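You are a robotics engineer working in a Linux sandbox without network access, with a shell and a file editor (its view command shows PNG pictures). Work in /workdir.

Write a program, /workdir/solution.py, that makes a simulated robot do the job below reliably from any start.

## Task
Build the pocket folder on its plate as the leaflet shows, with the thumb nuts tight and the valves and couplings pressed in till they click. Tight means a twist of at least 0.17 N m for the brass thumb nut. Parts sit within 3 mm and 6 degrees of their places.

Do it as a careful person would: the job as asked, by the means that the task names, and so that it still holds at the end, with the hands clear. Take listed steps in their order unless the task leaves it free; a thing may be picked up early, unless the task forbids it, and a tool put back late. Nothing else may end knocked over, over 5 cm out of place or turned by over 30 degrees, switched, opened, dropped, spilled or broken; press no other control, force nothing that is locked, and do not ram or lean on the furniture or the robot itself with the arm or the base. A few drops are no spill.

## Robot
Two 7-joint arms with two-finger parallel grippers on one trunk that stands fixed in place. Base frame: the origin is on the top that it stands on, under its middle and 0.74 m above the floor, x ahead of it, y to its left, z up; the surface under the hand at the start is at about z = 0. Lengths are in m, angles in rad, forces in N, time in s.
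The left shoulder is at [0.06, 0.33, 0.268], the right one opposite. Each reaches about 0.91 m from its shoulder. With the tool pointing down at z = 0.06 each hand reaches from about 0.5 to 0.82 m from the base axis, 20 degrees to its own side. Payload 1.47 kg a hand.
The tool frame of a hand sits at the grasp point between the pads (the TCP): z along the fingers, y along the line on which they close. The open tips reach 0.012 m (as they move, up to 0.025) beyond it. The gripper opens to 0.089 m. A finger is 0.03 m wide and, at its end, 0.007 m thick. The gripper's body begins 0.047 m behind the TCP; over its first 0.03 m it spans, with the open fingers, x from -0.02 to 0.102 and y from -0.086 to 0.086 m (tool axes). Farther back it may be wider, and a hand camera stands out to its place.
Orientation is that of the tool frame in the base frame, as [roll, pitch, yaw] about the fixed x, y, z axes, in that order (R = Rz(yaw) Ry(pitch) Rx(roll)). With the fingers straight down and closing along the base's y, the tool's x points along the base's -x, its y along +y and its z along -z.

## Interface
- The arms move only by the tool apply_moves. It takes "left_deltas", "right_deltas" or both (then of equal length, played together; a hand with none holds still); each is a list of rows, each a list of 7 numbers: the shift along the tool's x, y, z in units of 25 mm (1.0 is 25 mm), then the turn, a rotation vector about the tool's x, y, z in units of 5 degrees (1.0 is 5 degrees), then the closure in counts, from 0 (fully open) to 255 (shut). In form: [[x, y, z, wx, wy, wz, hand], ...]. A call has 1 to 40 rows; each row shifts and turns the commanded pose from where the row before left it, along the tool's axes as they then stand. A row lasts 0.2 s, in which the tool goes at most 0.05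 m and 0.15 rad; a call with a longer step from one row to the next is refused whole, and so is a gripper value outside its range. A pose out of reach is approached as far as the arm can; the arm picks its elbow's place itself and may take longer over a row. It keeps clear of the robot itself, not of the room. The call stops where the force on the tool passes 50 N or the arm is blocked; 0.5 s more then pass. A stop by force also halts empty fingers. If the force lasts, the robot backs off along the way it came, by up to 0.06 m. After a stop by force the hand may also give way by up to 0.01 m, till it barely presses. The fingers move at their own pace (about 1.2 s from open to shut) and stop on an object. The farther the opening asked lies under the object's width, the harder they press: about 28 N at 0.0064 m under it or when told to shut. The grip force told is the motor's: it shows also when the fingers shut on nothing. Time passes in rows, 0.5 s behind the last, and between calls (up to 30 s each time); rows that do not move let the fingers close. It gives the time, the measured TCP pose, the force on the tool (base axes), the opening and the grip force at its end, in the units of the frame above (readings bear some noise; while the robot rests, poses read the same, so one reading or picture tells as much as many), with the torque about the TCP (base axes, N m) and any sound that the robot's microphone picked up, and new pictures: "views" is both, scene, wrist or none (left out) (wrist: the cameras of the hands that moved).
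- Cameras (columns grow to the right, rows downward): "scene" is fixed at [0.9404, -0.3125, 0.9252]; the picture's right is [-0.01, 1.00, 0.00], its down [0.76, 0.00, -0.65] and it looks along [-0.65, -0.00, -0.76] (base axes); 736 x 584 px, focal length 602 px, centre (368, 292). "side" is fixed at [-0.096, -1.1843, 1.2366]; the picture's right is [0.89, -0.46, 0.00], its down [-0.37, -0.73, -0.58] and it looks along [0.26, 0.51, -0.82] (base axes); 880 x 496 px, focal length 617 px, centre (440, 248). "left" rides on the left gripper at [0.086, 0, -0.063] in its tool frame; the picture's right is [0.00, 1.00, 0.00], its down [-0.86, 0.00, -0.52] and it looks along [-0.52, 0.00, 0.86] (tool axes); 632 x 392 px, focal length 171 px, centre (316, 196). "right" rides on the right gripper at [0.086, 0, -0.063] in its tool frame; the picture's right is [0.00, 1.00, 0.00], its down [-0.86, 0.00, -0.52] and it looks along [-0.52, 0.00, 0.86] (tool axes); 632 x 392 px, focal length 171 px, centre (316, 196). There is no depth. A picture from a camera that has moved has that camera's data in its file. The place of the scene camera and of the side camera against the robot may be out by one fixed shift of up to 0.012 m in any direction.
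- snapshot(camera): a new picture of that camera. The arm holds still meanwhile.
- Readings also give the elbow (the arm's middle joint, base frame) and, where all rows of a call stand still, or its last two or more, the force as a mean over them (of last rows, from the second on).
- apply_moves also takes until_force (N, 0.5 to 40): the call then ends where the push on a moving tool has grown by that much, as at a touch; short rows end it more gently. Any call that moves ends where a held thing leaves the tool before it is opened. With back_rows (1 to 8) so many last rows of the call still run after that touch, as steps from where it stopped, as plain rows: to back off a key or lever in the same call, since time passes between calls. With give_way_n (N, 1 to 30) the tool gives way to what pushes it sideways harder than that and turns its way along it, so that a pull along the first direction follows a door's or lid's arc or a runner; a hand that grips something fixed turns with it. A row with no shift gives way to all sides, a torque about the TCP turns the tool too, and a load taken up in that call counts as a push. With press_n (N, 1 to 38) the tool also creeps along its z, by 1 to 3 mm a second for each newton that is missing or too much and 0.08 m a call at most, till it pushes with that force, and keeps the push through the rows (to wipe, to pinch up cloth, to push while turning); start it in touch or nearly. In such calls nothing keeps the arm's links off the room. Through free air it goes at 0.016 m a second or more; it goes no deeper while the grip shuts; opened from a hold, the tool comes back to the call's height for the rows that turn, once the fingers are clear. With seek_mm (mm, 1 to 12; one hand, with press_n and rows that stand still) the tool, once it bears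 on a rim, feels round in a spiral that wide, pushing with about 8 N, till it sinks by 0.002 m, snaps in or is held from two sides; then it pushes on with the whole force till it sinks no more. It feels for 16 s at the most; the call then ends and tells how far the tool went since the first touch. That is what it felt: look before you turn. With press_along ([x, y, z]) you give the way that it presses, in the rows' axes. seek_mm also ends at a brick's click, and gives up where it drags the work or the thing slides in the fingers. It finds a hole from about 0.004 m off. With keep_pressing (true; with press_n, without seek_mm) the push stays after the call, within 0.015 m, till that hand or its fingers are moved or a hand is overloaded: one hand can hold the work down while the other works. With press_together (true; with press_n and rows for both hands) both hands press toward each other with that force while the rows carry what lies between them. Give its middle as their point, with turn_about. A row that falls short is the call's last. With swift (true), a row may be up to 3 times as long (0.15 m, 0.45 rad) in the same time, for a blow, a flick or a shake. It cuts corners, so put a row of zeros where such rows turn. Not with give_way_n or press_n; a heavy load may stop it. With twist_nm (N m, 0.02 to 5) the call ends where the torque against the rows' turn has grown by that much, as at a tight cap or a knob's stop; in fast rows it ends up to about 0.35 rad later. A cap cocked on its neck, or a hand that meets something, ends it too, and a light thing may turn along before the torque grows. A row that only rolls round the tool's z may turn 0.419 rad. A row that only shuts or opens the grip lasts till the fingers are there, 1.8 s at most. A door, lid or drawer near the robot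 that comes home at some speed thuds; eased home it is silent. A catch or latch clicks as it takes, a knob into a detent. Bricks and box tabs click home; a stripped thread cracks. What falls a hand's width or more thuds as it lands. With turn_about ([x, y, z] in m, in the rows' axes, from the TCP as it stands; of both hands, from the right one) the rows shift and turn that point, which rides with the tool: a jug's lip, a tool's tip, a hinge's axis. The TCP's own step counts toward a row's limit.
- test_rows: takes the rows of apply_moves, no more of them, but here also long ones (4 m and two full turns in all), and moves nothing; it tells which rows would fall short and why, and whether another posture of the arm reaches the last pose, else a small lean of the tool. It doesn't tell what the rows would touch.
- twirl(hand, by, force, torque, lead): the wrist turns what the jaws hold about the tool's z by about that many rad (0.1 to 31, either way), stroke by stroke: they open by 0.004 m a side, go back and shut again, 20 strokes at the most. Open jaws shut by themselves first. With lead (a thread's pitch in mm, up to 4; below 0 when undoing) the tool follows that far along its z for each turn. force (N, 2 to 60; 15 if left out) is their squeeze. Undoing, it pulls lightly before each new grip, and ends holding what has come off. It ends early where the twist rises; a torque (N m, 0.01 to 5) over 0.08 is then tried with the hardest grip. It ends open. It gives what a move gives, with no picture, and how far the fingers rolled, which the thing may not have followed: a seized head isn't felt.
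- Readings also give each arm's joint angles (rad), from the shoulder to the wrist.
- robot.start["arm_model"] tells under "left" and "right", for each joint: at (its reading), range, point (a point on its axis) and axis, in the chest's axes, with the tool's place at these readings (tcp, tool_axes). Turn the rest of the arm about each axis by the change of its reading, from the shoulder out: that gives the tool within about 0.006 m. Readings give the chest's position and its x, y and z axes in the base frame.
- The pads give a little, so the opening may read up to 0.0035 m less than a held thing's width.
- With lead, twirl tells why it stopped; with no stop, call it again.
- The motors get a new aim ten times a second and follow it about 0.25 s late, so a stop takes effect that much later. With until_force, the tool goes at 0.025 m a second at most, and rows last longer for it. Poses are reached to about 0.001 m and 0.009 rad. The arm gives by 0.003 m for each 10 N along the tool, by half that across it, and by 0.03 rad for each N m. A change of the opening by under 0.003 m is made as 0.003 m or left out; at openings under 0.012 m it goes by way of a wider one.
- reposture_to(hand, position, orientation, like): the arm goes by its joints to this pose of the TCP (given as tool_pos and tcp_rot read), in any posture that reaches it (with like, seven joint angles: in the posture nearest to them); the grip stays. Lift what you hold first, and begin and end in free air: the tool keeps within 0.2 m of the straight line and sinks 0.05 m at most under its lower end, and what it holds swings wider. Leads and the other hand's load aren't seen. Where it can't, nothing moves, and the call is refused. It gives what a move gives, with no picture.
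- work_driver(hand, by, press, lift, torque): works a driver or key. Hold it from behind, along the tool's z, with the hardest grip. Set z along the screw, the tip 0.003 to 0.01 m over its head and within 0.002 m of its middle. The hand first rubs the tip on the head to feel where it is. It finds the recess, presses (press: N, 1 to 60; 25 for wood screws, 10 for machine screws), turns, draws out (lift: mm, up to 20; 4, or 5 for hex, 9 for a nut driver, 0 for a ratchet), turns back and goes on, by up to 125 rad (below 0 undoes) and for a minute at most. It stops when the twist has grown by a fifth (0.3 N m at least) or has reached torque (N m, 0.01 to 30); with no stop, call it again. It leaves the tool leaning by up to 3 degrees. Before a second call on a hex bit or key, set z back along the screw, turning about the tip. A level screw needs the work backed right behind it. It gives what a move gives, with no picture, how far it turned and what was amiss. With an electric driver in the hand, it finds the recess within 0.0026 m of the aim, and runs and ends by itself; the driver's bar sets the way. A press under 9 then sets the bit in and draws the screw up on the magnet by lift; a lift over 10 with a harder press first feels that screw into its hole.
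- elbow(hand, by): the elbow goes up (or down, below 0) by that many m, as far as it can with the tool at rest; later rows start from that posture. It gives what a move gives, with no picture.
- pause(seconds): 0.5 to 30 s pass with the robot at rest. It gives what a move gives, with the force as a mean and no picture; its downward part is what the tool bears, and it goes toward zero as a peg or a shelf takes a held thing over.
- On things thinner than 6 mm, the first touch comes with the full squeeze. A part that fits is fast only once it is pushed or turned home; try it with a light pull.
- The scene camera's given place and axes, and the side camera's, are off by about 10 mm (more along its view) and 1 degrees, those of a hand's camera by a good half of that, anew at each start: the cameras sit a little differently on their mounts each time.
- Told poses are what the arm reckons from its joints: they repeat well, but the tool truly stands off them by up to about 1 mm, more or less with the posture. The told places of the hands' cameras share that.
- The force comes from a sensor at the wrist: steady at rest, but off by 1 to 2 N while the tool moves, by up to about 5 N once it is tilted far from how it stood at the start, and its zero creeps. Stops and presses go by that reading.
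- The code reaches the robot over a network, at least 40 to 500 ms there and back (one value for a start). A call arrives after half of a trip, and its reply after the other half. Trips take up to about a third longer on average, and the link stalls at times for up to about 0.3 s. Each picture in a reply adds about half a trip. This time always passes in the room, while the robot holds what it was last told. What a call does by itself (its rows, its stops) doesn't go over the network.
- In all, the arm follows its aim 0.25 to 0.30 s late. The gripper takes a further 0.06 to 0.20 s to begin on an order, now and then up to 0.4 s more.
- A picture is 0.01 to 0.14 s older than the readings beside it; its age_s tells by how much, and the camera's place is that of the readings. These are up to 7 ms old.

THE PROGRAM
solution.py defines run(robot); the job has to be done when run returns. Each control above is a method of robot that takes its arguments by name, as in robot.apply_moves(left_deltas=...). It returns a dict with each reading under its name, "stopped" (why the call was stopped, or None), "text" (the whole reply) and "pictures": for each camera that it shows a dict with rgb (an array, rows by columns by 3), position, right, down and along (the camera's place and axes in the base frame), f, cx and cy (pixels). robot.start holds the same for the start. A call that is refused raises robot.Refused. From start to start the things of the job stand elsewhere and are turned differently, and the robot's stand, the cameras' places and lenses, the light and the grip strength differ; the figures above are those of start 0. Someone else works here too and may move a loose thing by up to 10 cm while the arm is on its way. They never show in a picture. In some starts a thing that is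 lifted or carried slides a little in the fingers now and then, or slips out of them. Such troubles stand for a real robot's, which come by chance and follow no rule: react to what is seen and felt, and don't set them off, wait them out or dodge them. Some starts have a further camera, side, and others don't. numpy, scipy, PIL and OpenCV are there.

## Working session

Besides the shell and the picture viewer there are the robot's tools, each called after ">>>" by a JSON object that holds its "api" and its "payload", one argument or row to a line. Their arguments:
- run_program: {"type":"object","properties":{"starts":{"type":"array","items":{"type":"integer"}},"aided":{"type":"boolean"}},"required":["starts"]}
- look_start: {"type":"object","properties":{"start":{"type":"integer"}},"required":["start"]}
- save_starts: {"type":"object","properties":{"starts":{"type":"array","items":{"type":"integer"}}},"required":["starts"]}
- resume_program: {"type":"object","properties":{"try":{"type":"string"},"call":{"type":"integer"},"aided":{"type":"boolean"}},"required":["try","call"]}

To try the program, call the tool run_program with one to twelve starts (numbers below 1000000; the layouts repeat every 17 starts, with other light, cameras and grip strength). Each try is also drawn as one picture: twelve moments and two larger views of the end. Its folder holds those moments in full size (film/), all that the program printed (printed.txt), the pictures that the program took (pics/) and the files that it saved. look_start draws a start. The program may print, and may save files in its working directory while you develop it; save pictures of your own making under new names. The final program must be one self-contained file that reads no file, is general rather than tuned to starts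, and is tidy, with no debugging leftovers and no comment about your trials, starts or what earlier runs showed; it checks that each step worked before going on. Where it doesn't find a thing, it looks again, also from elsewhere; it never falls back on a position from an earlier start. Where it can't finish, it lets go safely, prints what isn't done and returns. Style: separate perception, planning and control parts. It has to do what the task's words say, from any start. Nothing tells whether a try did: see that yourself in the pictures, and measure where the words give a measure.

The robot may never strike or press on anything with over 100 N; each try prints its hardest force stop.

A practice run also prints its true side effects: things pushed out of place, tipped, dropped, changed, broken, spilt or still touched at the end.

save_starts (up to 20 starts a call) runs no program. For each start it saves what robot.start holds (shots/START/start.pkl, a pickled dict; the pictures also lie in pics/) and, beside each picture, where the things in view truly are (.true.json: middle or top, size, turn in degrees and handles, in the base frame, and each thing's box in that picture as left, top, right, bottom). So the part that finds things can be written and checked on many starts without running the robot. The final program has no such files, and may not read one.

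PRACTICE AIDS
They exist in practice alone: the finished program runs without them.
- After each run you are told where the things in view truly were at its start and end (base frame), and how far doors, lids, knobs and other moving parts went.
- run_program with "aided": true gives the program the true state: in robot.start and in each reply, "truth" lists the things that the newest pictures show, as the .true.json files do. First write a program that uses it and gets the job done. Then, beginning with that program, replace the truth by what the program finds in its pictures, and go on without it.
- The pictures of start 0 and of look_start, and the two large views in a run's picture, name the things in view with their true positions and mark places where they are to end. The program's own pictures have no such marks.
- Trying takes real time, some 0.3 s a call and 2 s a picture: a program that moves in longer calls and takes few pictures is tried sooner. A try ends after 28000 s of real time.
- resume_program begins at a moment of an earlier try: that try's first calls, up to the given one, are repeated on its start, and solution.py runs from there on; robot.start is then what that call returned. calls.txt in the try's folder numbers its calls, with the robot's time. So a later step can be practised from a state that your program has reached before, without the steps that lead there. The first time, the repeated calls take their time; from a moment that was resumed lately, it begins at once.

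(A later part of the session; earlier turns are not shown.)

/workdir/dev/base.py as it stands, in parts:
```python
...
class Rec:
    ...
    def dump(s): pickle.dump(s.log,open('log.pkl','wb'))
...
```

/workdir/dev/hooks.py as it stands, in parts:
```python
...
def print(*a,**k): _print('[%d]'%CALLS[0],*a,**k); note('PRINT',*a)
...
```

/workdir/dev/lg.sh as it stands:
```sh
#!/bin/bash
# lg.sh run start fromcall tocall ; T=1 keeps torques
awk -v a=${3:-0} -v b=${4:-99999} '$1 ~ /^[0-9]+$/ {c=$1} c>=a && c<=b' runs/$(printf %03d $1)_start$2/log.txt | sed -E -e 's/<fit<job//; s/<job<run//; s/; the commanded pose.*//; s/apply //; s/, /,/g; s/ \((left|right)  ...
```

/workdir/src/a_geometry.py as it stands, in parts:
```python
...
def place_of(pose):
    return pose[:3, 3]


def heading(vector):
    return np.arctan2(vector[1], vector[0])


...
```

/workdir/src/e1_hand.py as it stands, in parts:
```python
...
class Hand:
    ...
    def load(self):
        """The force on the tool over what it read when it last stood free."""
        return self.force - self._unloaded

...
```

View /tmp/m.png

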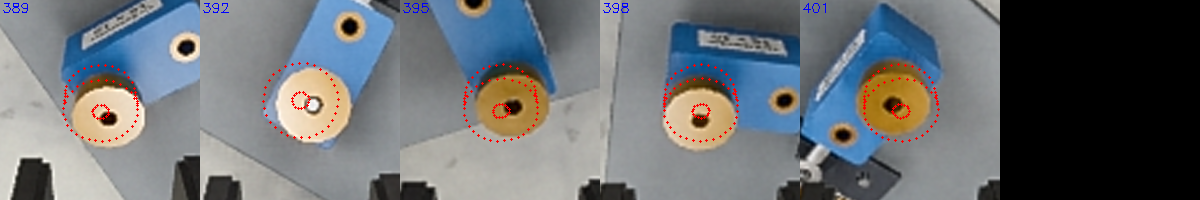

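```bash
cd /workdir; cat > dev/t67.py <<'E'
# collects the calibration views
exec(open('/workdir/dev/rl.py').read())
out=[]
for d in sorted(glob.glob('/workdir/runs/04[0-9]*')+glob.glob('/workdir/runs/037*')):
    try: L=pickle.load(open(d+'/log.pkl','rb'))
    except Exception: continue
    R=[r for r in L['views'] if '_calibrate' in r['tag']]
    if R: out.append(dict(run=d.split('/')[-1],views=R,plate=L['end']['plate'],corr=L['end']['corr']))
pickle.dump(out,open('/workdir/data/calibs.pkl','wb'))
row=[]
for o in out:
    p=place_of(o['plate'])[:2]/MM; e=(p+12.5)%25-12.5
    row.append('%s %.1f %.1f %.2f'%(o['run'][9:],*e,(np.degrees(heading(o['plate'][:3,0]))+22.5)%45-22.5))
print(' | '.join(row))
E
OMP_NUM_THREADS=1 python dev/t67.py; sed -n 163,258p src/c1_views.py; W=150 dev/lg.sh 45 141 0 45 | grep -v "repos\| r \| l "
```

```text
100 -0.4 -0.2 -0.06 | 101 -0.3 -0.1 0.35 | 95 0.6 -0.1 0.23 | 97 0.2 -0.2 0.16 | 98 0.2 0.1 0.21 | 99 0.1 -0.2 0.31 | 102 0.1 -1.1 0.15 | 103 0.4 -0.2 -0.13 | 104 -4.2 -5.8 -0.05 | 105 0.3 -0.0 -0.20 | 106 -0.4 0.1 0.05 | 107 0.2 -0.2 -0.05 | 108 0.1 0.3 -0.27 | 109 -1.4 -0.3 0.32 | 104 -4.3 -5.8 -0.03 | 110 0.0 0.2 -0.07 | 111 0.2 -0.1 -0.22 | 112 -0.3 -0.1 -0.37 | 113 0.3 -0.2 -0.26 | 114 0.6 0.1 0.04 | 115 -0.7 0.8 -0.36 | 116 0.2 0.3 -0.12 | 117 0.2 -1.1 0.03 | 118 -0.1 -0.5 0.20 | 119 -0.7 -0.2 0.05 | 120 0.0 -0.0 -0.44 | 121 -3.7 -5.9 0.20 | 122 0.1 0.2 -0.16 | 123 0.2 -0.7 -0.14 | 124 -0.4 0.2 -0.31 | 125 -0.1 -0.8 0.36 | 126 -0.2 0.2 -0.28 | 127 -0.7 0.1 -0.07 | 128 0.4 -0.5 0.17 | 129 -0.1 0.5 0.01 | 130 0.1 -0.5 -0.27 | 131 0.3 0.2 -0.08 | 132 0.0 0.5 -0.37 | 133 -0.5 0.7 -0.16 | 134 -0.3 0.2 -0.16 | 135 0.3 0.2 -0.18 | 136 0.5 -0.0 0.04 | 137 0.3 -0.1 -0.32 | 138 -4.0 -5.0 0.18 | 139 -0.0 0.3 0.09 | 140 -0.6 -0.1 0.18 | 141 -0.0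 1.4 -1.41 | 142 0.2 -0.5 0.10 | 143 -0.4 -0.3 0.29 | 144 0.8 -0.8 0.04 | 145 0.6 -0.3 -0.12 | 146 -0.5 -0.4 0.48 | 147 -0.0 -0.1 0.13 | 148 -0.7 0.2 -0.08
    def snap(self, reach):
        """Moves each point to the edge that the picture has within reach, and weighs it anew."""
        if not len(self.pixels):
            return self
        fine = max(1, round(reach / 5))
        steps = np.arange(-reach - 2 * fine, reach + 2.01 * fine, 0.25 * fine)
        across = self.pixels[:, None] + steps[:, None] * self.normals[:, None]
        along = self.normals[:, None, ::-1] * (0.7, -0.7) * fine
        profiles = sum(self.view.sample(across + k * along, method=cv2.INTER_CUBIC)
                       for k in (-1, 0, 1)) / (3 * self.view.white)
        profiles = ndimage.gaussian_filter1d(profiles, 1.5, axis=1)
        grey = profiles.mean(2)
        strength = np.where(self.painted[:, None],
                            grey[:, 8:-8] - (grey[:, :-16] + grey[:, 16:]) / 2,
                            length(profiles[:, 10:-6] - profiles[:, 6:-10]) / np.sqrt(3))
        before, here, after, steps = strength[:, :-2], strength[:, 1:-1], strength[:, 2:], steps[9:-9]
        peaks = np.where((here >= before) & (here > after), here, 0)
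        best = np.arange(len(peaks)), (peaks * np.exp(-1.4 * (steps / reach) ** 2)).argmax(1)
        bend = np.minimum(before[best] - 2 * here[best] + after[best], -1e-6)
        offsets = steps[best[1]] + fine * np.clip((before[best] - after[best]) / bend, -1, 1) / 8
        self.pixels = self.pixels + offsets[:, None] * self.normals
        self.weights = self.weights * np.clip((peaks[best] - 0.015) / 0.08, 0, 1)
        self.contrasts = strength.max(1).clip(0)
        return self

    def equations(self, pose, about, spread):
        """The misfits in pixels, their weights, and their slopes for twists in the given frames."""
        points = carry(pose, self.local)
        pixels, depths = self.view.project(points)
        misfits = ((pixels - self.pixels) * self.normals).sum(1)
        outward = ((pixels - self.view.centre) * self.normals).sum(1)
        pulls = np.c_[self.view.focal * self.normals, -outward] / depths[:, None] \
            @ self.view.pose[:3, :3].T
        slopes = [np.c_[pulls @ axes[:3, :3], np.cross(points - place_of(axes), pulls) @ axes[:3, :3]]
                  for axes in about]
        return misfits, self.weights / (1 + (misfits / spread) ** 2) / EDGE_NOISE ** 2, np.hstack(slopes)


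EDGE_NOISE = 0.9
ON_TABLE = np.array([20 * MM, 20 * MM, 0.2 * MM, 0.3 * DEG, 0.3 * DEG, 20 * DEG])


def doubled(normals):
    x, y = normals[..., 0], normals[..., 1]
    return np.stack([x * x - y * y, 2 * x * y], -1)


def fit(views, shape, pose, freedom=ON_TABLE, axes=None, reaches=(4, 2.5, 1.5), others=()):
    """Refines a pose on the pictures' edges.

    The freedom tells how far it may well shift along and turn about the axes.
    """
    axes = shift(carry(pose, shape.middle)) if axes is None else axes
    local, six = inverse(axes) @ pose, np.zeros(6)
    for reach in reaches:
        outlines = [Outline(view, shape, pose, others).snap(reach) for view in views]
        for _ in range(3):
            moved = axes @ shift(six[:3])
            misfits, weights, slopes = (np.concatenate(part) for part in zip(
                *(outline.equations(pose, [moved], 0.35 * reach) for outline in outlines)))
            six -= np.linalg.solve(slopes.T * weights @ slopes + np.diag(freedom ** -2.0),
                                   slopes.T @ (weights * misfits) + six / freedom ** 2)
            pose = axes @ twist(six) @ local
    return pose


def calibrate(views, plate, plate_is_known=False):
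    """Finds how a hand's camera truly sits, and the plate's pose, from views of the plate."""
    play = 0.5 * MM if plate_is_known else 0.05
    freedom = np.r_[play, play, 1e-5, 1e-4, 1e-4, 3 * play, [6 * MM] * 3, [0.6 * DEG] * 3]
    state, start = np.zeros(12), plate
    for reach in (12, 8, 5, 3, 2, 1.5):
        for view in views:
            view.correct(twist(state[6:]))
        outlines = [Outline(view, PLATE, plate).snap(reach) for view in views]
        for _ in range(3):
            misfits, weights, slopes = (np.concatenate(part) for part in zip(
                *(outline.equations(plate, [plate, outline.view.pose], 0.3 * reach)
                  for outline in outlines)))
            slopes[:, 6:] *= -1
            state -= np.linalg.solve(slopes.T * weights @ slopes + np.diag(freedom ** -2.0),
                                     slopes.T @ (weights * misfits) + state / freedom ** 2)
            plate = start @ twist(state[:6])
            for view in views:
                view.pose = view.told @ twist(state[6:])
    for view in views:
        view.correct(twist(state[6:]))
    return twist(state[6:]), plate


def best_fit(view, shape, poses, **options):
    """Fits each of the poses; gives the best as (evidence, pose)."""
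    fitted = [fit([view], shape, pose, **options) for pose in poses]
    return max(((Outline(view, shape, pose, options.get("others", ())).evidence(), pose)
                for pose in fitted), key=lambda pair: pair[0])

5 snap left look<_locate_plate<find_fixtures view 0
10 snap right look<_locate_leaflet<find_fixtures view 1
13 snap right look<_calibrate<find_fixtures view 2
16 snap right look<_calibrate<find_fixtures view 3
19 snap right look<_calibrate<find_fixtures view 4
22 snap right look<_calibrate<find_fixtures view 5
25 snap right look<_calibrate<find_fixtures view 6
32 snap left look<_calibrate<find_fixtures view 7
35 snap left look<_calibrate<find_fixtures view 8
38 snap left look<_calibrate<find_fixtures view 9
41 snap left look<_calibrate<find_fixtures view 10
44 snap left look<look_at<search view 11
```

```bash
cd /workdir; wc -l src/*.py; cat dev/t67.py; grep -n "def " src/c3_scene.py src/e2_rig.py src/f_fitter.py src/g_job.py src/c1_views.py
```

```text
   272 src/a_geometry.py
   370 src/b_models.py
   325 src/c1_views.py
   264 src/c2_things.py
   175 src/c2b_strays.py
   175 src/c3_scene.py
   115 src/d1_robot.py
   188 src/d2_paths.py
   485 src/d3_transfers.py
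   209 src/e1_hand.py
   257 src/e2_rig.py
   357 src/f_fitter.py
    43 src/g_job.py
  3235 total
# collects the calibration views
exec(open('/workdir/dev/rl.py').read())
out=[]
for d in sorted(glob.glob('/workdir/runs/04[0-9]*')+glob.glob('/workdir/runs/037*')):
    try: L=pickle.load(open(d+'/log.pkl','rb'))
    except Exception: continue
    R=[r for r in L['views'] if '_calibrate' in r['tag']]
    if R: out.append(dict(run=d.split('/')[-1],views=R,plate=L['end']['plate'],corr=L['end']['corr']))
pickle.dump(out,open('/workdir/data/calibs.pkl','wb'))
row=[]
for o in out:
    p=place_of(o['plate'])[:2]/MM; e=(p+12.5)%25-12.5
    row.append('%s %.1f %.1f %.2f'%(o['run'][9:],*e,(np.degrees(heading(o['plate'][:3,0]))+22.5)%45-22.5))
print(' | '.join(row))
src/c3_scene.py:9:    def __init__(self, feet):
src/c3_scene.py:19:    def fixtures(self):
src/c3_scene.py:23:    def floors(self):
src/c3_scene.py:30:    def bodies(self, but=None):
src/c3_scene.py:33:    def obstacles(self, but=None):
src/c3_scene.py:37:    def wanted(self, kind):
src/c3_scene.py:40:    def at_hand(self, kind):
src/c3_scene.py:45:    def is_sure(self, thing):
src/c3_scene.py:51:    def sure(self, kind):
src/c3_scene.py:54:    def certain(self):
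src/c3_scene.py:57:    def forget(self, thing):
src/c3_scene.py:60:    def adopt(self, thing):
src/c3_scene.py:67:    def observe(self, view, around=None, reach=0.16):
src/c3_scene.py:95:    def confirm(self, view, thing):
src/c3_scene.py:111:    def _merge(old, new):
src/c3_scene.py:119:    def _check(self, view, old):
src/c3_scene.py:138:    def is_open_table(self, point):
src/c3_scene.py:143:    def forget_seen(self):
src/c3_scene.py:146:    def _note_seen(self, view):
src/c3_scene.py:154:    def next_spot(self, centre, radius, side_sign):
src/c3_scene.py:170:    def free_spots(self, but=None):
src/e2_rig.py:8:    def __init__(self, robot):
src/e2_rig.py:17:    def postures(self):
src/e2_rig.py:20:    def travel(self, hand, goals):
src/e2_rig.py:35:    def _back_away(self, hand, space):
src/e2_rig.py:44:    def _follow(self, hand, path, splits=3):
src/e2_rig.py:59:    def lift(self, hand, height=TRAVEL_HEIGHT):
src/e2_rig.py:66:    def arrive(self, hand, stations):
src/e2_rig.py:76:    def park(self, hand):
src/e2_rig.py:81:    def use(self, side):
src/e2_rig.py:87:    def view(self, hand):
src/e2_rig.py:93:    def look(self, side, spot, distance, yaws=ALL_YAWS, tilts=LOOKING_TILTS, overhead=False):
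src/e2_rig.py:107:    def look_at(self, spot, distance, **options):
src/e2_rig.py:116:    def look_round(self):
src/e2_rig.py:121:    def inspect(self, thing):
src/e2_rig.py:135:    def find_fixtures(self):
src/e2_rig.py:154:    def _locate_plate(self):
src/e2_rig.py:163:    def _locate_leaflet(self, side, plate, view):
src/e2_rig.py:172:    def _calibrate(self, side, plate_is_known):
src/e2_rig.py:187:    def search(self, kinds, centre, radius=0.63, height=0.24, enough=np.inf):
src/e2_rig.py:211:    def retrieve(self, kind, known, guess=None, radius=0.2):
src/e2_rig.py:227:    def _stray_guesses(self, kind, known, radius):
src/e2_rig.py:248:    def _examine(self, guess, others):
src/f_fitter.py:13:    def __init__(self, rig):
src/f_fitter.py:17:    def fit(self, kind, base, offset):
src/f_fitter.py:43:    def _plan(self, kind, goals):
src/f_fitter.py:62:    def _go_to(self, thing, station):
src/f_fitter.py:72:    def _shove(self, shove):
src/f_fitter.py:86:    def _take(self, transfer):
src/f_fitter.py:113:    def _bring(self, hand, goals, leeways=(0,)):
src/f_fitter.py:122:    def _line_up(self, hand, goal, base=None):
src/f_fitter.py:142:    def _lower(hand, goal):
src/f_fitter.py:147:    def _leave(self, hand):
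src/f_fitter.py:151:    def _lay_down(self, hand, goals):
src/f_fitter.py:164:    def _install(self, hand, base, goals):
src/f_fitter.py:184:    def _find_pins(self, hand, goal, attempt):
src/f_fitter.py:195:    def _find_hole(self, hand, goal):
src/f_fitter.py:209:    def _plug_in(self, hand, plug):
src/f_fitter.py:234:    def _press_home(self, plug, used):
src/f_fitter.py:272:    def _verify(self, hand, thing):
src/f_fitter.py:283:    def tighten(self, nut):
src/f_fitter.py:304:    def _turn_till_tight(self, hand, approach, roll, top):
src/f_fitter.py:309:        def pose(angle, height):
src/f_fitter.py:328:    def clear_hands(self):
src/f_fitter.py:343:    def _put_away(self, hand):
src/g_job.py:21:def run(robot):
src/c1_views.py:12:    def __init__(self, cell, height, low=LOW, high=HIGH):
src/c1_views.py:18:def camera_pose(picture):
src/c1_views.py:26:    def __init__(self, picture, tool, opening, robot_balls, correction):
src/c1_views.py:35:    def correct(self, correction):
src/c1_views.py:48:    def _depth_of(self, balls, step=4):
src/c1_views.py:58:    def project(self, points):
src/c1_views.py:63:    def shows(self, points):
src/c1_views.py:70:    def pixel_size(self, points):
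src/c1_views.py:74:    def slant(self, points):
src/c1_views.py:77:    def sample(self, pixels, image=None, method=cv2.INTER_LINEAR):
src/c1_views.py:82:    def colours_at(self, points):
src/c1_views.py:86:    def covered(self, hulls, points):
src/c1_views.py:96:    def from_above(self, grid):
src/c1_views.py:103:    def white(self):
src/c1_views.py:109:    def edge_field(self, level):
src/c1_views.py:128:    def __init__(self, view, shape, pose, others=()):
src/c1_views.py:148:    def evidence(self, part=slice(None)):
src/c1_views.py:156:    def weakest_half(self):
src/c1_views.py:163:    def snap(self, reach):
src/c1_views.py:188:    def equations(self, pose, about, spread):
src/c1_views.py:205:def doubled(normals):
src/c1_views.py:210:def fit(views, shape, pose, freedom=ON_TABLE, axes=None, reaches=(4, 2.5, 1.5), others=()):
src/c1_views.py:229:def calibrate(views, plate, plate_is_known=False):
src/c1_views.py:253:def best_fit(view, shape, poses, **options):
src/c1_views.py:260:def find_plate(view):
src/c1_views.py:286:def search(view, shape, poses, shifts, level):
src/c1_views.py:307:def lattice(xs, ys):
src/c1_views.py:311:def refine_leaflet(views, pose):
src/c1_views.py:316:def find_leaflet(views, plate):
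```

```bash
cd /workdir; cat src/c1_views.py
```

```text
# =============================================================================
# Perception
# =============================================================================

class TableGrid:
    """Square cells that cover the table round the robot; rows run along x."""

    LOW, HIGH = np.array([-0.36, -1.08]), np.array([0.88, 1.08])

    def __init__(self, cell, height, low=LOW, high=HIGH):
        self.cell = cell
        xs, ys = (np.arange(a, b, cell, dtype=np.float32) for a, b in zip(low, high))
        self.points = np.stack(np.meshgrid(xs, ys, np.float32(height), indexing="ij"), -1)[:, :, 0]


def camera_pose(picture):
    u, _, vt = np.linalg.svd(np.column_stack([picture[k] for k in ("right", "down", "along")]))
    return frame(u @ vt, picture["position"])


class View:
    """A hand camera's picture, with the camera's pose and what the robot covers in it."""

    def __init__(self, picture, tool, opening, robot_balls, correction):
        self.colours = picture["rgb"].astype(np.float32)
        self.size = np.array(self.colours.shape[1::-1])
        self.focal, self.centre = picture["f"], np.array([picture["cx"], picture["cy"]])
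        self.told, self.tool, self.opening = camera_pose(picture), tool, opening
        self._robot_depth = self._depth_of(robot_balls)
        self._fields = {}
        self.correct(correction)

    def correct(self, correction):
        """Sets how the camera truly sits against its told pose."""
        self.pose = self.told @ correction
        self.eye = place_of(self.pose)
        self._fingers = np.zeros(self.size[::-1], np.uint8)
        lattice = np.array(list(itertools.product(np.linspace(-1, 1, 5), repeat=3)))
        boxes = gripper(self.opening).boxes[:VISIBLE_BOXES].at(self.tool)
        for pose, half in zip(boxes.poses, boxes.halves):
            pixels, depths = self.project(carry(pose, lattice * half))
            hull = cv2.convexHull(np.round(pixels[depths > 0.01]).astype(np.int32))
            cv2.fillConvexPoly(self._fingers, hull, 1)
        self._fingers = cv2.dilate(self._fingers, np.ones((3, 3))) > 0

    def _depth_of(self, balls, step=4):
        columns, rows = np.meshgrid(*(np.arange(step / 2, n + step, step) for n in self.size))
        rays = np.dstack([(np.dstack([columns, rows]) - self.centre) / self.focal,
                          np.ones_like(rows)]).astype(np.float32)
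        centres = carry(inverse(self.told), balls[:, :3]).astype(np.float32)
        along = unit(rays).astype(np.float32) @ centres.T
        met = (along > 0) & (length(centres) ** 2 - along ** 2 < (balls[:, 3] + 0.008) ** 2)
        depth = np.where(met, along, 9).min(2) / length(rays)
        return np.kron(depth, np.ones((step, step)))

    def project(self, points):
        local = carry(inverse(self.pose), points)
        depths = np.maximum(local[..., 2], 1e-3)
        return self.centre + self.focal * local[..., :2] / depths[..., None], depths

    def shows(self, points):
        """Which points lie in the picture, not behind the robot."""
        pixels, depths = self.project(points)
        inside = ((pixels > 3) & (pixels < self.size - 3)).all(-1) & (depths > 0.02)
        column, row = np.moveaxis(np.where(inside[..., None], pixels, 0).astype(int), -1, 0)
        return inside & ~self._fingers[row, column] & (depths < self._robot_depth[row, column])

    def pixel_size(self, points):
        """The width of a pixel at the points."""
        return self.project(points)[1] / self.focal

    def slant(self, points):
        return np.arccos(unit(self.eye - points)[..., 2])

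    def sample(self, pixels, image=None, method=cv2.INTER_LINEAR):
        return cv2.remap(self.colours if image is None else image,
                         np.clip(pixels - 0.5, -9, 9999).astype(np.float32), None, method,
                         borderMode=cv2.BORDER_REPLICATE)

    def colours_at(self, points):
        """The colours that show at a row of points, with the bare table as (1, 1, 1)."""
        return self.sample(self.project(points)[0][None])[0] / self.white

    def covered(self, hulls, points):
        """Which points lie in the picture where one of these convex sets of corners shows."""
        mask = np.zeros(self.size[::-1], np.uint8)
        for hull in hulls:
            pixels, depths = self.project(hull)
            if depths.min() > 0.01:
                cv2.fillConvexPoly(mask, cv2.convexHull(np.round(pixels - 0.5).astype(np.int32)), 1)
        mask = cv2.dilate(mask, np.ones((3, 3)))
        return self.sample(self.project(points)[0], mask, cv2.INTER_NEAREST) > 0

    def from_above(self, grid):
        """The colours on a grid, with the bare table as (1, 1, 1), and where they are known."""
        known = self.shows(grid.points)
        colours = self.sample(self.project(grid.points)[0])
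        return colours / self.white, known

    def white(self):
        """The colour of the bare table."""
        pixels = self.colours[::3, ::3].reshape(-1, 3)
        light = pixels[pixels.min(1) > 0.75 * np.percentile(pixels.min(1), 92)]
        return np.median(light, 0)

    def edge_field(self, level):
        """Per pixel how clearly an edge runs there, as a vector at twice its normal's angle."""
        if level not in self._fields:
            image = cv2.resize(self.colours / self.white, None, fx=0.5 ** level, fy=0.5 ** level,
                               interpolation=cv2.INTER_AREA)
            image = cv2.GaussianBlur(image, None, 0.6)
            gx, gy = (cv2.Scharr(image, -1, dx, 1 - dx) / 32 for dx in (1, 0))
            xx, yy, xy = (cv2.GaussianBlur(product.mean(2), None, 0.7)
                          for product in (gx * gx, gy * gy, gx * gy))
            floor = 0.012 ** 2 + 3 * np.percentile(xx + yy, 30)
            field = np.dstack([xx - yy, 2 * xy]) / (xx + yy + floor)[..., None]
            field[cv2.resize(self._fingers.astype(np.uint8), field.shape[1::-1]) > 0] = 0
            self._fields[level] = np.pad(field[1:-1, 1:-1], ((1, 1), (1, 1), (0, 0)))
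        return self._fields[level]


class Outline:
    """The edge points of a shape that a view should show, and where they fall in it."""

    def __init__(self, view, shape, pose, others=()):
        self.view = view
        eye = carry(inverse(pose), view.eye)
        weights = shape.facing(eye)[0]
        index = np.flatnonzero(weights)
        index = index[~shape.hides(eye, shape.points[index])]
        whole = weights[index].sum()
        index = index[view.shows(carry(pose, shape.points[index]))]
        for other in others:
            index = index[~other.hides(view.eye, carry(pose, shape.points[index]))]
        self.share = weights[index].sum() / whole
        self.local, self.painted = shape.points[index], shape.painted[index]
        points = carry(pose, self.local)
        self.pixels = view.project(points)[0]
        runs = view.project(points + 0.1 * MM * shape.tangents[index] @ pose[:3, :3].T)[0] \
            - self.pixels
        self.normals = unit(runs)[:, ::-1] * (1, -1)
        self.weights = weights[index] * np.minimum(length(runs) * 10 * shape.spacing, 3)
        self.contrasts = np.zeros(len(points))

    def evidence(self, part=slice(None)):
        """How well the picture bears the edges out, from about 0 (not at all) to 1."""
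        pixels, weights = self.pixels[part], self.weights[part]
        if not len(pixels):
            return 0.0
        field = self.view.sample(pixels[None], self.view.edge_field(0))[0]
        return (field * doubled(self.normals[part])).sum(1) @ weights / weights.sum()

    def weakest_half(self):
        """The evidence for the half of the edges that is borne out least."""
        if len(self.pixels) < 8:
            return 0.0
        across = ((self.pixels - self.pixels.mean(0)) * self.normals).sum(1, keepdims=True) * self.normals
        return min(self.evidence(across @ way > 0) for way in circle(1, corners=8))

    def snap(self, reach):
        """Moves each point to the edge that the picture has within reach, and weighs it anew."""
        if not len(self.pixels):
            return self
        fine = max(1, round(reach / 5))
        steps = np.arange(-reach - 2 * fine, reach + 2.01 * fine, 0.25 * fine)
        across = self.pixels[:, None] + steps[:, None] * self.normals[:, None]
        along = self.normals[:, None, ::-1] * (0.7, -0.7) * fine
        profiles = sum(self.view.sample(across + k * along, method=cv2.INTER_CUBIC)
                       for k in (-1, 0, 1)) / (3 * self.view.white)
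        profiles = ndimage.gaussian_filter1d(profiles, 1.5, axis=1)
        grey = profiles.mean(2)
        strength = np.where(self.painted[:, None],
                            grey[:, 8:-8] - (grey[:, :-16] + grey[:, 16:]) / 2,
                            length(profiles[:, 10:-6] - profiles[:, 6:-10]) / np.sqrt(3))
        before, here, after, steps = strength[:, :-2], strength[:, 1:-1], strength[:, 2:], steps[9:-9]
        peaks = np.where((here >= before) & (here > after), here, 0)
        best = np.arange(len(peaks)), (peaks * np.exp(-1.4 * (steps / reach) ** 2)).argmax(1)
        bend = np.minimum(before[best] - 2 * here[best] + after[best], -1e-6)
        offsets = steps[best[1]] + fine * np.clip((before[best] - after[best]) / bend, -1, 1) / 8
        self.pixels = self.pixels + offsets[:, None] * self.normals
        self.weights = self.weights * np.clip((peaks[best] - 0.015) / 0.08, 0, 1)
        self.contrasts = strength.max(1).clip(0)
        return self

    def equations(self, pose, about, spread):
        """The misfits in pixels, their weights, and their slopes for twists in the given frames."""
        points = carry(pose, self.local)
        pixels, depths = self.view.project(points)
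        misfits = ((pixels - self.pixels) * self.normals).sum(1)
        outward = ((pixels - self.view.centre) * self.normals).sum(1)
        pulls = np.c_[self.view.focal * self.normals, -outward] / depths[:, None] \
            @ self.view.pose[:3, :3].T
        slopes = [np.c_[pulls @ axes[:3, :3], np.cross(points - place_of(axes), pulls) @ axes[:3, :3]]
                  for axes in about]
        return misfits, self.weights / (1 + (misfits / spread) ** 2) / EDGE_NOISE ** 2, np.hstack(slopes)


EDGE_NOISE = 0.9
ON_TABLE = np.array([20 * MM, 20 * MM, 0.2 * MM, 0.3 * DEG, 0.3 * DEG, 20 * DEG])


def doubled(normals):
    x, y = normals[..., 0], normals[..., 1]
    return np.stack([x * x - y * y, 2 * x * y], -1)


def fit(views, shape, pose, freedom=ON_TABLE, axes=None, reaches=(4, 2.5, 1.5), others=()):
    """Refines a pose on the pictures' edges.

    The freedom tells how far it may well shift along and turn about the axes.
    """
    axes = shift(carry(pose, shape.middle)) if axes is None else axes
    local, six = inverse(axes) @ pose, np.zeros(6)
    for reach in reaches:
        outlines = [Outline(view, shape, pose, others).snap(reach) for view in views]
        for _ in range(3):
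            moved = axes @ shift(six[:3])
            misfits, weights, slopes = (np.concatenate(part) for part in zip(
                *(outline.equations(pose, [moved], 0.35 * reach) for outline in outlines)))
            six -= np.linalg.solve(slopes.T * weights @ slopes + np.diag(freedom ** -2.0),
                                   slopes.T @ (weights * misfits) + six / freedom ** 2)
            pose = axes @ twist(six) @ local
    return pose


def calibrate(views, plate, plate_is_known=False):
    """Finds how a hand's camera truly sits, and the plate's pose, from views of the plate."""
    play = 0.5 * MM if plate_is_known else 0.05
    freedom = np.r_[play, play, 1e-5, 1e-4, 1e-4, 3 * play, [6 * MM] * 3, [0.6 * DEG] * 3]
    state, start = np.zeros(12), plate
    for reach in (12, 8, 5, 3, 2, 1.5):
        for view in views:
            view.correct(twist(state[6:]))
        outlines = [Outline(view, PLATE, plate).snap(reach) for view in views]
        for _ in range(3):
            misfits, weights, slopes = (np.concatenate(part) for part in zip(
                *(outline.equations(plate, [plate, outline.view.pose], 0.3 * reach)
                  for outline in outlines)))
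            slopes[:, 6:] *= -1
            state -= np.linalg.solve(slopes.T * weights @ slopes + np.diag(freedom ** -2.0),
                                     slopes.T @ (weights * misfits) + state / freedom ** 2)
            plate = start @ twist(state[:6])
            for view in views:
                view.pose = view.told @ twist(state[6:])
    for view in views:
        view.correct(twist(state[6:]))
    return twist(state[6:]), plate


def best_fit(view, shape, poses, **options):
    """Fits each of the poses; gives the best as (evidence, pose)."""
    fitted = [fit([view], shape, pose, **options) for pose in poses]
    return max(((Outline(view, shape, pose, options.get("others", ())).evidence(), pose)
                for pose in fitted), key=lambda pair: pair[0])


def find_plate(view):
    """The plate's pose from a view from high up, or None."""
    grid = TableGrid(6 * MM, PLATE_TOP * MM)
    colours, known = view.from_above(grid)
    shade = cv2.GaussianBlur(np.log(colours.mean(2) + 0.05), None, 1.2)
    known = cv2.erode(known.astype(np.uint8), np.ones((5, 5)))
    slopes = np.dstack(np.gradient(shade)) * known[..., None]
    slopes /= length(slopes)[..., None] + 0.03
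    half = PLATE.boxes.halves[0, :2] / grid.cell
    offsets = np.dstack(np.mgrid[-42:43, -42:43])
    guesses = []
    for yaw in np.arange(0, np.pi, 4 * DEG):
        axes = turn(Z, yaw)[:2, :2]
        local = offsets @ axes
        beyond = np.abs(local) - half
        rim = np.exp(-beyond ** 2) * (beyond[..., ::-1] < 0) * np.sign(local) @ axes.T
        score = sum(cv2.filter2D(slopes[..., k], -1, rim[..., k], borderType=cv2.BORDER_CONSTANT)
                    for k in (0, 1))
        guesses.append((score.max(), *grid.points.reshape(-1, 3)[score.argmax(), :2], yaw))
    _, x, y, yaw = max(guesses)
    loose = np.array([0.05, 0.05, 0.01, 1 * DEG, 1 * DEG, 0.3])
    evidence, pose = best_fit(view, PLATE, [planar(x, y, yaw), planar(x, y, yaw + np.pi)],
                              freedom=loose, reaches=(6, 4, 2))
    return evidence, planar(*place_of(pose)[:2], heading(pose[:3, 0]))


def search(view, shape, poses, shifts, level):
    """A rough evidence for each of the poses (rows) with each of the shifts (columns)."""
    some = slice(None, None, len(shape.points) // 260 + 1)
    back = inverse(view.pose)
    shifts = (shifts @ back[:3, :3].T).astype(np.float32)
    eyes = [carry(inverse(pose), view.eye) for pose in poses]
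    scores = []
    for pose, weights in zip(poses, shape.facing(eyes)[:, some]):
        seen = weights > 0
        points = carry(back @ pose, shape.points[some][seen])
        tangents = shape.tangents[some][seen] @ (back @ pose)[:3, :3].T
        runs = tangents[:, :2] - points[:, :2] * tangents[:, 2:] / points[:, 2:]
        weights = weights[seen] * length(runs)
        moved = points.astype(np.float32) + shifts[:, None]
        pixels = view.centre + view.focal * moved[..., :2] / np.maximum(moved[..., 2:], 0.01)
        field = view.sample(pixels * 0.5 ** level, view.edge_field(level))
        scores.append(field.reshape(len(shifts), -1)
                      @ (-doubled(unit(runs)) * weights[:, None]).ravel() / weights.sum())
    return np.array(scores)


def lattice(xs, ys):
    return np.array([(x, y, 0) for x in xs for y in ys])


def refine_leaflet(views, pose):
    freedom = np.array([0.02, 0.02, 0.002, 0.2 * DEG, 1 * DEG, 0.2])
    return fit(views, LEAFLET, pose, freedom, pose, reaches=(8, 5, 3, 2))


def find_leaflet(views, plate):
    """The leaflet's pose behind the plate, with the evidence for it."""
    poses = [plate @ planar(0.24, 0, yaw) for yaw in np.arange(-20, 21, 2.5) * DEG]
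    shifts = lattice(np.arange(-84, 110, 7), np.arange(-200, 201, 7)) * MM @ plate[:3, :3].T
    scores = sum(search(view, LEAFLET, poses, shifts, 2) for view in views)
    row, column = np.unravel_index(scores.argmax(), scores.shape)
    pose = refine_leaflet(views, shift(shifts[column]) @ poses[row])
    outlines = [Outline(view, LEAFLET, pose) for view in views]
    return np.average([outline.evidence() for outline in outlines],
                      weights=[outline.share + 1e-6 for outline in outlines]), pose
```

```bash
cd /workdir; cat src/e2_rig.py src/g_job.py
```

```text
class Rig:
    """Both arms among the things: travels, looks, and keeps the scene up to date."""

    LOOKING_TILTS, CLOSE_TILTS = np.array([31, 10, 50]) * DEG, np.array([-10, 0]) * DEG

    def __init__(self, robot):
        self.robot, readings = robot, dict(robot.start)
        self.hands = {side: Hand(robot, side, readings) for side in SIDES}
        self.scene = Scene([hand.arm.shoulder for hand in self.hands.values()])
        self.planner = Planner(self.scene, {side: hand.arm for side, hand in self.hands.items()},
                               self.postures)
        self.active, self.last_spot = "left", np.array([0.3, 0, 0])

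    @property
    def postures(self):
        return {side: hand.joints for side, hand in self.hands.items()}

    def travel(self, hand, goals):
        """Goes by the joints to the first of the postures to which a way is found."""
        space = self.planner.space(hand.side, hand.opening, self.scene.obstacles(),
                                   hand.held and hand.held.boxes, self.postures[OTHER[hand.side]])
        self._back_away(hand, space)
        for (patience, steps_back), (index, goal) in itertools.product(((40, 0), (150, 12), (1500, 12)),
                                                                       enumerate(goals[:4])):
            for variant in range(2 if patience < 1000 else 3):
                path = PathPlanner(space, hand.joints, goal).plan(patience, variant, hand.trail[:steps_back])
                if path and self._follow(hand, path):
                    return index
        for goal in goals[:4]:
            self.planner.note_failure(hand.side, goal)
        raise Setback(f"the {hand.side} arm found no way")

    def _back_away(self, hand, space):
        """Draws a hand back from the other arm where it is too close to it for travelling."""
        for _ in range(3):
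            room = space.arm_room(hand.joints)[0]
            goal = shift(0.03 * self.planner.away_from_other(hand.side, hand.aim)) @ hand.aim
            if room < 0 and room < space.arm_room(hand.joints, shy=0)[0] \
                    and space.tool_room(goal)[0] > PathPlanner.TOOL_MARGIN:
                hand.move(goal)

    def _follow(self, hand, path, splits=3):
        """Goes through the postures, by halves where a step is refused; tells whether it got there."""
        for joints in path:
            try:
                if hand.go_by_joints(joints)["stopped"]:
                    raise Setback(f"the {hand.side} arm was stopped on its way")
            except self.robot.Refused:
                near = distance_between(hand.pose, hand.arm.tool(joints)[0]) < 8 * MM
                halves = [(hand.joints + joints) / 2, joints]
                if not (near or splits and self._follow(hand, halves, splits - 1)):
                    return False
            if not hand.arm.alike(hand.joints, joints):
                return False
        return True

    def lift(self, hand, height=TRAVEL_HEIGHT):
        """Rises straight up till the gripper and its load are so high over the table."""
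        boxes = Boxes.joined([gripper(hand.opening).boxes] + ([hand.held.boxes] if hand.held else []))
        missing = height - boxes.at(hand.pose).floors().min()
        if missing > 5 * MM:
            hand.move(raised(hand.aim, missing))

    def arrive(self, hand, stations):
        """Brings a hand to the hover of the first station to which a way is found."""
        station = stations[self.travel(hand, [station.joints for station in stations])]
        try:
            hand.reach(shift(station.approach.back) @ station.approach.pose)
        except Setback as setback:
            self.planner.note_failure(hand.side, station.low, for_good=isinstance(setback, Barred))
            raise
        return station

    def park(self, hand):
        parked = self.planner.parked[hand.side]
        if not hand.arm.alike(hand.joints, parked):
            self.travel(hand, [parked])

    def use(self, side):
        """Gives a hand, with the other one out of its way."""
        self.park(self.hands[OTHER[side]])
        self.active = side
        return self.hands[side]

    def view(self, hand):
        other = self.hands[OTHER[hand.side]]
        own = arm_balls(hand.arm, hand.joints)[np.flatnonzero(BALL_LINK < 5)]
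        balls = np.vstack([MAST_BALLS, own, arm_balls(other.arm, other.joints)])
        return View(hand.picture(), hand.pose, hand.opening, balls, hand.correction)

    def look(self, side, spot, distance, yaws=ALL_YAWS, tilts=LOOKING_TILTS, overhead=False):
        """A view of a spot from about that far, or None where the arm can't get there."""
        hand = self.hands[side]
        goals = self.planner.lookouts(side, hand.opening, hand.mount, np.asarray(spot, float),
                                      distance, hand.joints, yaws, tilts, overhead)
        try:
            if goals:
                self.travel(self.use(side), goals)
                hand.move(hand.aim)
                return self.view(hand)
        except Setback as setback:
            print(f"no view: {setback}")
        return None

    def look_at(self, spot, distance, **options):
        """A view of a spot with whichever hand can take it, or None."""
        side = self.planner.nearer_side(spot + 0.05 * SIDES[self.active] * Y)
        for side, farther in itertools.product((side, OTHER[side]), (1, 1.25)):
            view = self.look(side, spot, distance * farther, **options)
            if view:
                return view
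        return None

    def look_round(self):
        view = self.look_at(self.last_spot * (1, 1, 0), 0.2)
        if view:
            self.scene.observe(view)

    def inspect(self, thing):
        """Looks at a thing from as close by as the fingers allow; at a plug till its ends can be told."""
        across = heading(thing.pose[:3, 2]) + np.array([90, 270, 70, 110, 250, 290]) * DEG
        for yaws in (across, across + 45 * DEG, across + 90 * DEG) if thing.kind in PLUGS else (ALL_YAWS,):
            view = self.look_at(thing.middle, 0.115, yaws=yaws, tilts=self.CLOSE_TILTS, overhead=True) \
                or self.look_at(thing.middle, 0.19, yaws=yaws)
            if view:
                self.scene.observe(view)
            if thing.inspected or thing not in self.scene.loose:
                break
        thing.inspected = True
        if not self.scene.is_sure(thing):
            self.scene.forget(thing)

    def find_fixtures(self):
        """Finds the plate and the leaflet from high up, and calibrates both cameras on the plate."""
        for hand in self.hands.values():
            self.lift(hand, 0.36)
        self.planner.parked = self.postures
        plate, view = self._locate_plate()
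        self.scene.plate = Body(PLATE, plate)
        self.planner.choose_parking()
        side = self.planner.nearer_side(place_of(plate))
        leaflet = self._locate_leaflet(side, plate, view)
        self.scene.leaflet = Body(LEAFLET, leaflet @ shift((-0.02, 0, 0)))
        self.planner.floor = PARTS_HEIGHT
        views = self._calibrate(side, plate_is_known=False)
        leaflet = self.scene.plate.pose @ inverse(plate) @ leaflet
        self.scene.leaflet.pose = refine_leaflet(views, leaflet)
        views += self._calibrate(OTHER[side], plate_is_known=True)
        for view in views:
            self.scene.observe(view)

    def _locate_plate(self):
        ahead = np.array([0, -30, 30, -60, 60]) * DEG
        for x, y in ((0.38, 0.15), (0.38, -0.15), (0.33, 0.42), (0.33, -0.42), (0.5, 0), (0.25, 0)):
            view = self.look("left" if y >= 0 else "right", (x, y, 0), 0.48, ahead)
            evidence, plate = find_plate(view) if view else (0, None)
            if evidence > 0.6:
                return plate, view
        raise Setback("the plate was not found")

    def _locate_leaflet(self, side, plate, view):
        ahead = heading(plate[:3, 0]) + np.array([0, -30, 30, -60, 60]) * DEG
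        for x, y in ((0.08, 0), (0.08, 0.1), (0.08, -0.1), (0, 0)):
            evidence, leaflet = find_leaflet([view], plate) if view else (0, None)
            if evidence > 0.7 and Outline(view, LEAFLET, leaflet).share > 0.6:
                return leaflet
            view = self.look(side, carry(plate, (x, y, 0)), 0.48, ahead)
        raise Setback("the leaflet was not found")

    def _calibrate(self, side, plate_is_known):
        hand, plate, views = self.hands[side], self.scene.plate, []
        first = heading(hand.pose[:3, 0])
        for k, (distance, tilt) in enumerate(((0.27, 31), (0.2, 5), (0.25, 31), (0.19, 15), (0.24, 40),
                                              (0.3, 20), (0.22, 20), (0.26, 5))):
            yaws = first + (72 * k + 36 * (k > 4) + np.array([0, -20, 20])) * DEG
            view = self.look(side, plate.middle, distance, yaws, np.array([tilt, 20]) * DEG)
            views += [view] if view else []
            if len(views) >= 4 and k >= 4:
                hand.correction, pose = calibrate(views, plate.pose, plate_is_known)
                if np.mean([Outline(view, PLATE, pose).evidence() for view in views]) > 0.6:
                    plate.pose = plate.pose if plate_is_known else pose
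                    return views
        raise Setback(f"the {side} camera could not be calibrated on the plate")

    def search(self, kinds, centre, radius=0.63, height=0.24, enough=np.inf):
        """Looks over the unseen table round a centre till enough things of each kind are found."""
        scene = self.scene
        for _ in range(45):
            lacking = [kind for kind in kinds if len(scene.sure(kind)) < min(scene.wanted(kind), enough)]
            if not lacking:
                return True
            doubtful = [thing for kind in lacking for thing in scene.at_hand(kind)
                        if not scene.is_sure(thing)]
            complete = all(len(scene.at_hand(kind)) >= min(scene.wanted(kind), enough)
                           for kind in lacking)
            spot = None if doubtful and complete \
                else scene.next_spot(centre, radius, SIDES[self.active])
            if spot is not None:
                view = self.look_at(spot, height)
                if view:
                    scene.observe(view)
            elif doubtful:
                here = place_of(self.hands[self.active].pose)
                self.inspect(min(doubtful, key=lambda thing: length(thing.middle - here)))
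            else:
                break
        return False

    def retrieve(self, kind, known, guess=None, radius=0.2):
        """Looks farther and farther round the last spot for a part that is none of the known ones."""
        scene, tried, best = self.scene, [], None
        self.planner.floor = STRAY_HEIGHT
        scene.forget(guess)
        for guess in itertools.chain([guess] if guess else [], self._stray_guesses(kind, known, radius)):
            if all(length(guess.middle - middle) > 0.4 * kind.shape.radius for middle in tried):
                tried.append(guess.middle)
                thing = self._examine(guess, scene.fixtures + known)
                best = max(filter(None, (best, thing)), key=lambda each: each.evidence, default=None)
                if len(tried) > 15 or (best and best.evidence > kind.proof):
                    break
        self.planner.floor = PARTS_HEIGHT
        if best and best.evidence > 0.85 * kind.proof:
            scene.adopt(best)

    def _stray_guesses(self, kind, known, radius):
        """Looks here and there, and yields what might be the part: the best guesses first."""
        scene, spot, poor = self.scene, self.last_spot * (1, 1, 0), []
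        scene.forget_seen()
        for count in range(1, 25):
            view = spot is not None and self.look_at(spot, 0.21)
            if view:
                scene.observe(view)
                known[:] = [thing for thing in known if thing in scene.loose]
                yield from [thing for thing in scene.loose if thing.kind is kind and thing not in known]
                guesses = [guess for guess in strays(view, kind, scene.floors, scene.fixtures + known)
                           if scene.is_open_table(guess.middle)]
                good = [guess for guess in guesses[:2] if guess.evidence > 0.45]
                poor += guesses[len(good):]
                yield from good
            if count % 4 == 1:
                poor.sort(key=lambda guess: length(guess.middle - self.last_spot) / 3 - guess.evidence)
                yield from poor[:2]
                del poor[:2]
            spot = scene.next_spot(self.last_spot, radius * (1 + count / 12), SIDES[self.active])

    def _examine(self, guess, others):
        """Looks at a guessed thing from three sides; gives the thing that fits the views best, or None."""
        first = heading(self.hands[self.active].pose[:3, 0])
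        self.scene.suspects = [guess]
        views = [self.look_at(guess.middle, max(0.17, 0.11 + guess.top), tilts=np.array([0, 10, 25]) * DEG,
                              yaws=first + (side + np.array([0, -25, 25, -50, 50])) * DEG)
                 for side in (0, 120, 240)]
        self.scene.suspects = []
        views = [view for view in views if view]
        return examine(views, guess.kind, guess.middle, self.scene.floors, others) if views else None


# =============================================================================
# The job
# =============================================================================

# A step names the part, its seat, and the earlier step whose part bears that seat.
Step = namedtuple("Step", "name kind seat base", defaults=[None])

STEPS = [Step("the template", TEMPLATE, TEMPLATE_SEAT)]
STEPS += [Step(f"bar {i + 1}", kind, BAR_SEATS[i])
          for kind, i in ((LONG_BAR, 0), (LONG_BAR, 3), (SHORT_BAR, 1), (SHORT_BAR, 2))]
STEPS += [Step(f"cylinder {i + 1}", CYLINDER, seat) for i, seat in enumerate(CYLINDER_SEATS)]
STEPS += [Step(f"thumb nut {i + 1}", NUT, seat @ NUT_SEAT) for i, seat in enumerate(CYLINDER_SEATS)]
STEPS += [Step(f"valve {i + 1}", VALVE, VALVE_SEAT, f"cylinder {i + 1}") for i in range(4)]
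STEPS += [Step("the manifold", MANIFOLD, MANIFOLD_SEAT),
          Step("the red coupling", RED_COUPLING, RED_SEAT, "the manifold"),
          Step("the green coupling", GREEN_COUPLING, GREEN_SEAT, "the manifold")]


def run(robot):
    rig = Rig(robot)
    fitter, done = Fitter(rig), {}
    try:
        rig.find_fixtures()
        rig.search(KINDS, rig.scene.plate.middle)
        for step in STEPS:
            thing = fitter.fit(step.kind, done.get(step.base, rig.scene.plate), step.seat)
            if step.kind is NUT:
                fitter.tighten(thing)
            done[step.name] = thing
    except (Setback, Hopeless) as trouble:
        print(f"Stopped: {trouble}.")
    try:
        fitter.clear_hands()
        for hand in rig.hands.values():
            rig.park(hand)
    except Setback as setback:
        print(f"The arms stay where they are: {setback}.")
    missing = [step.name for step in STEPS if step.name not in done]
    print(f"Not done: {', '.join(missing)}." if missing else "The folder is built.")
    for doubt in fitter.doubts:
        print(f"In doubt: {doubt}.")
```

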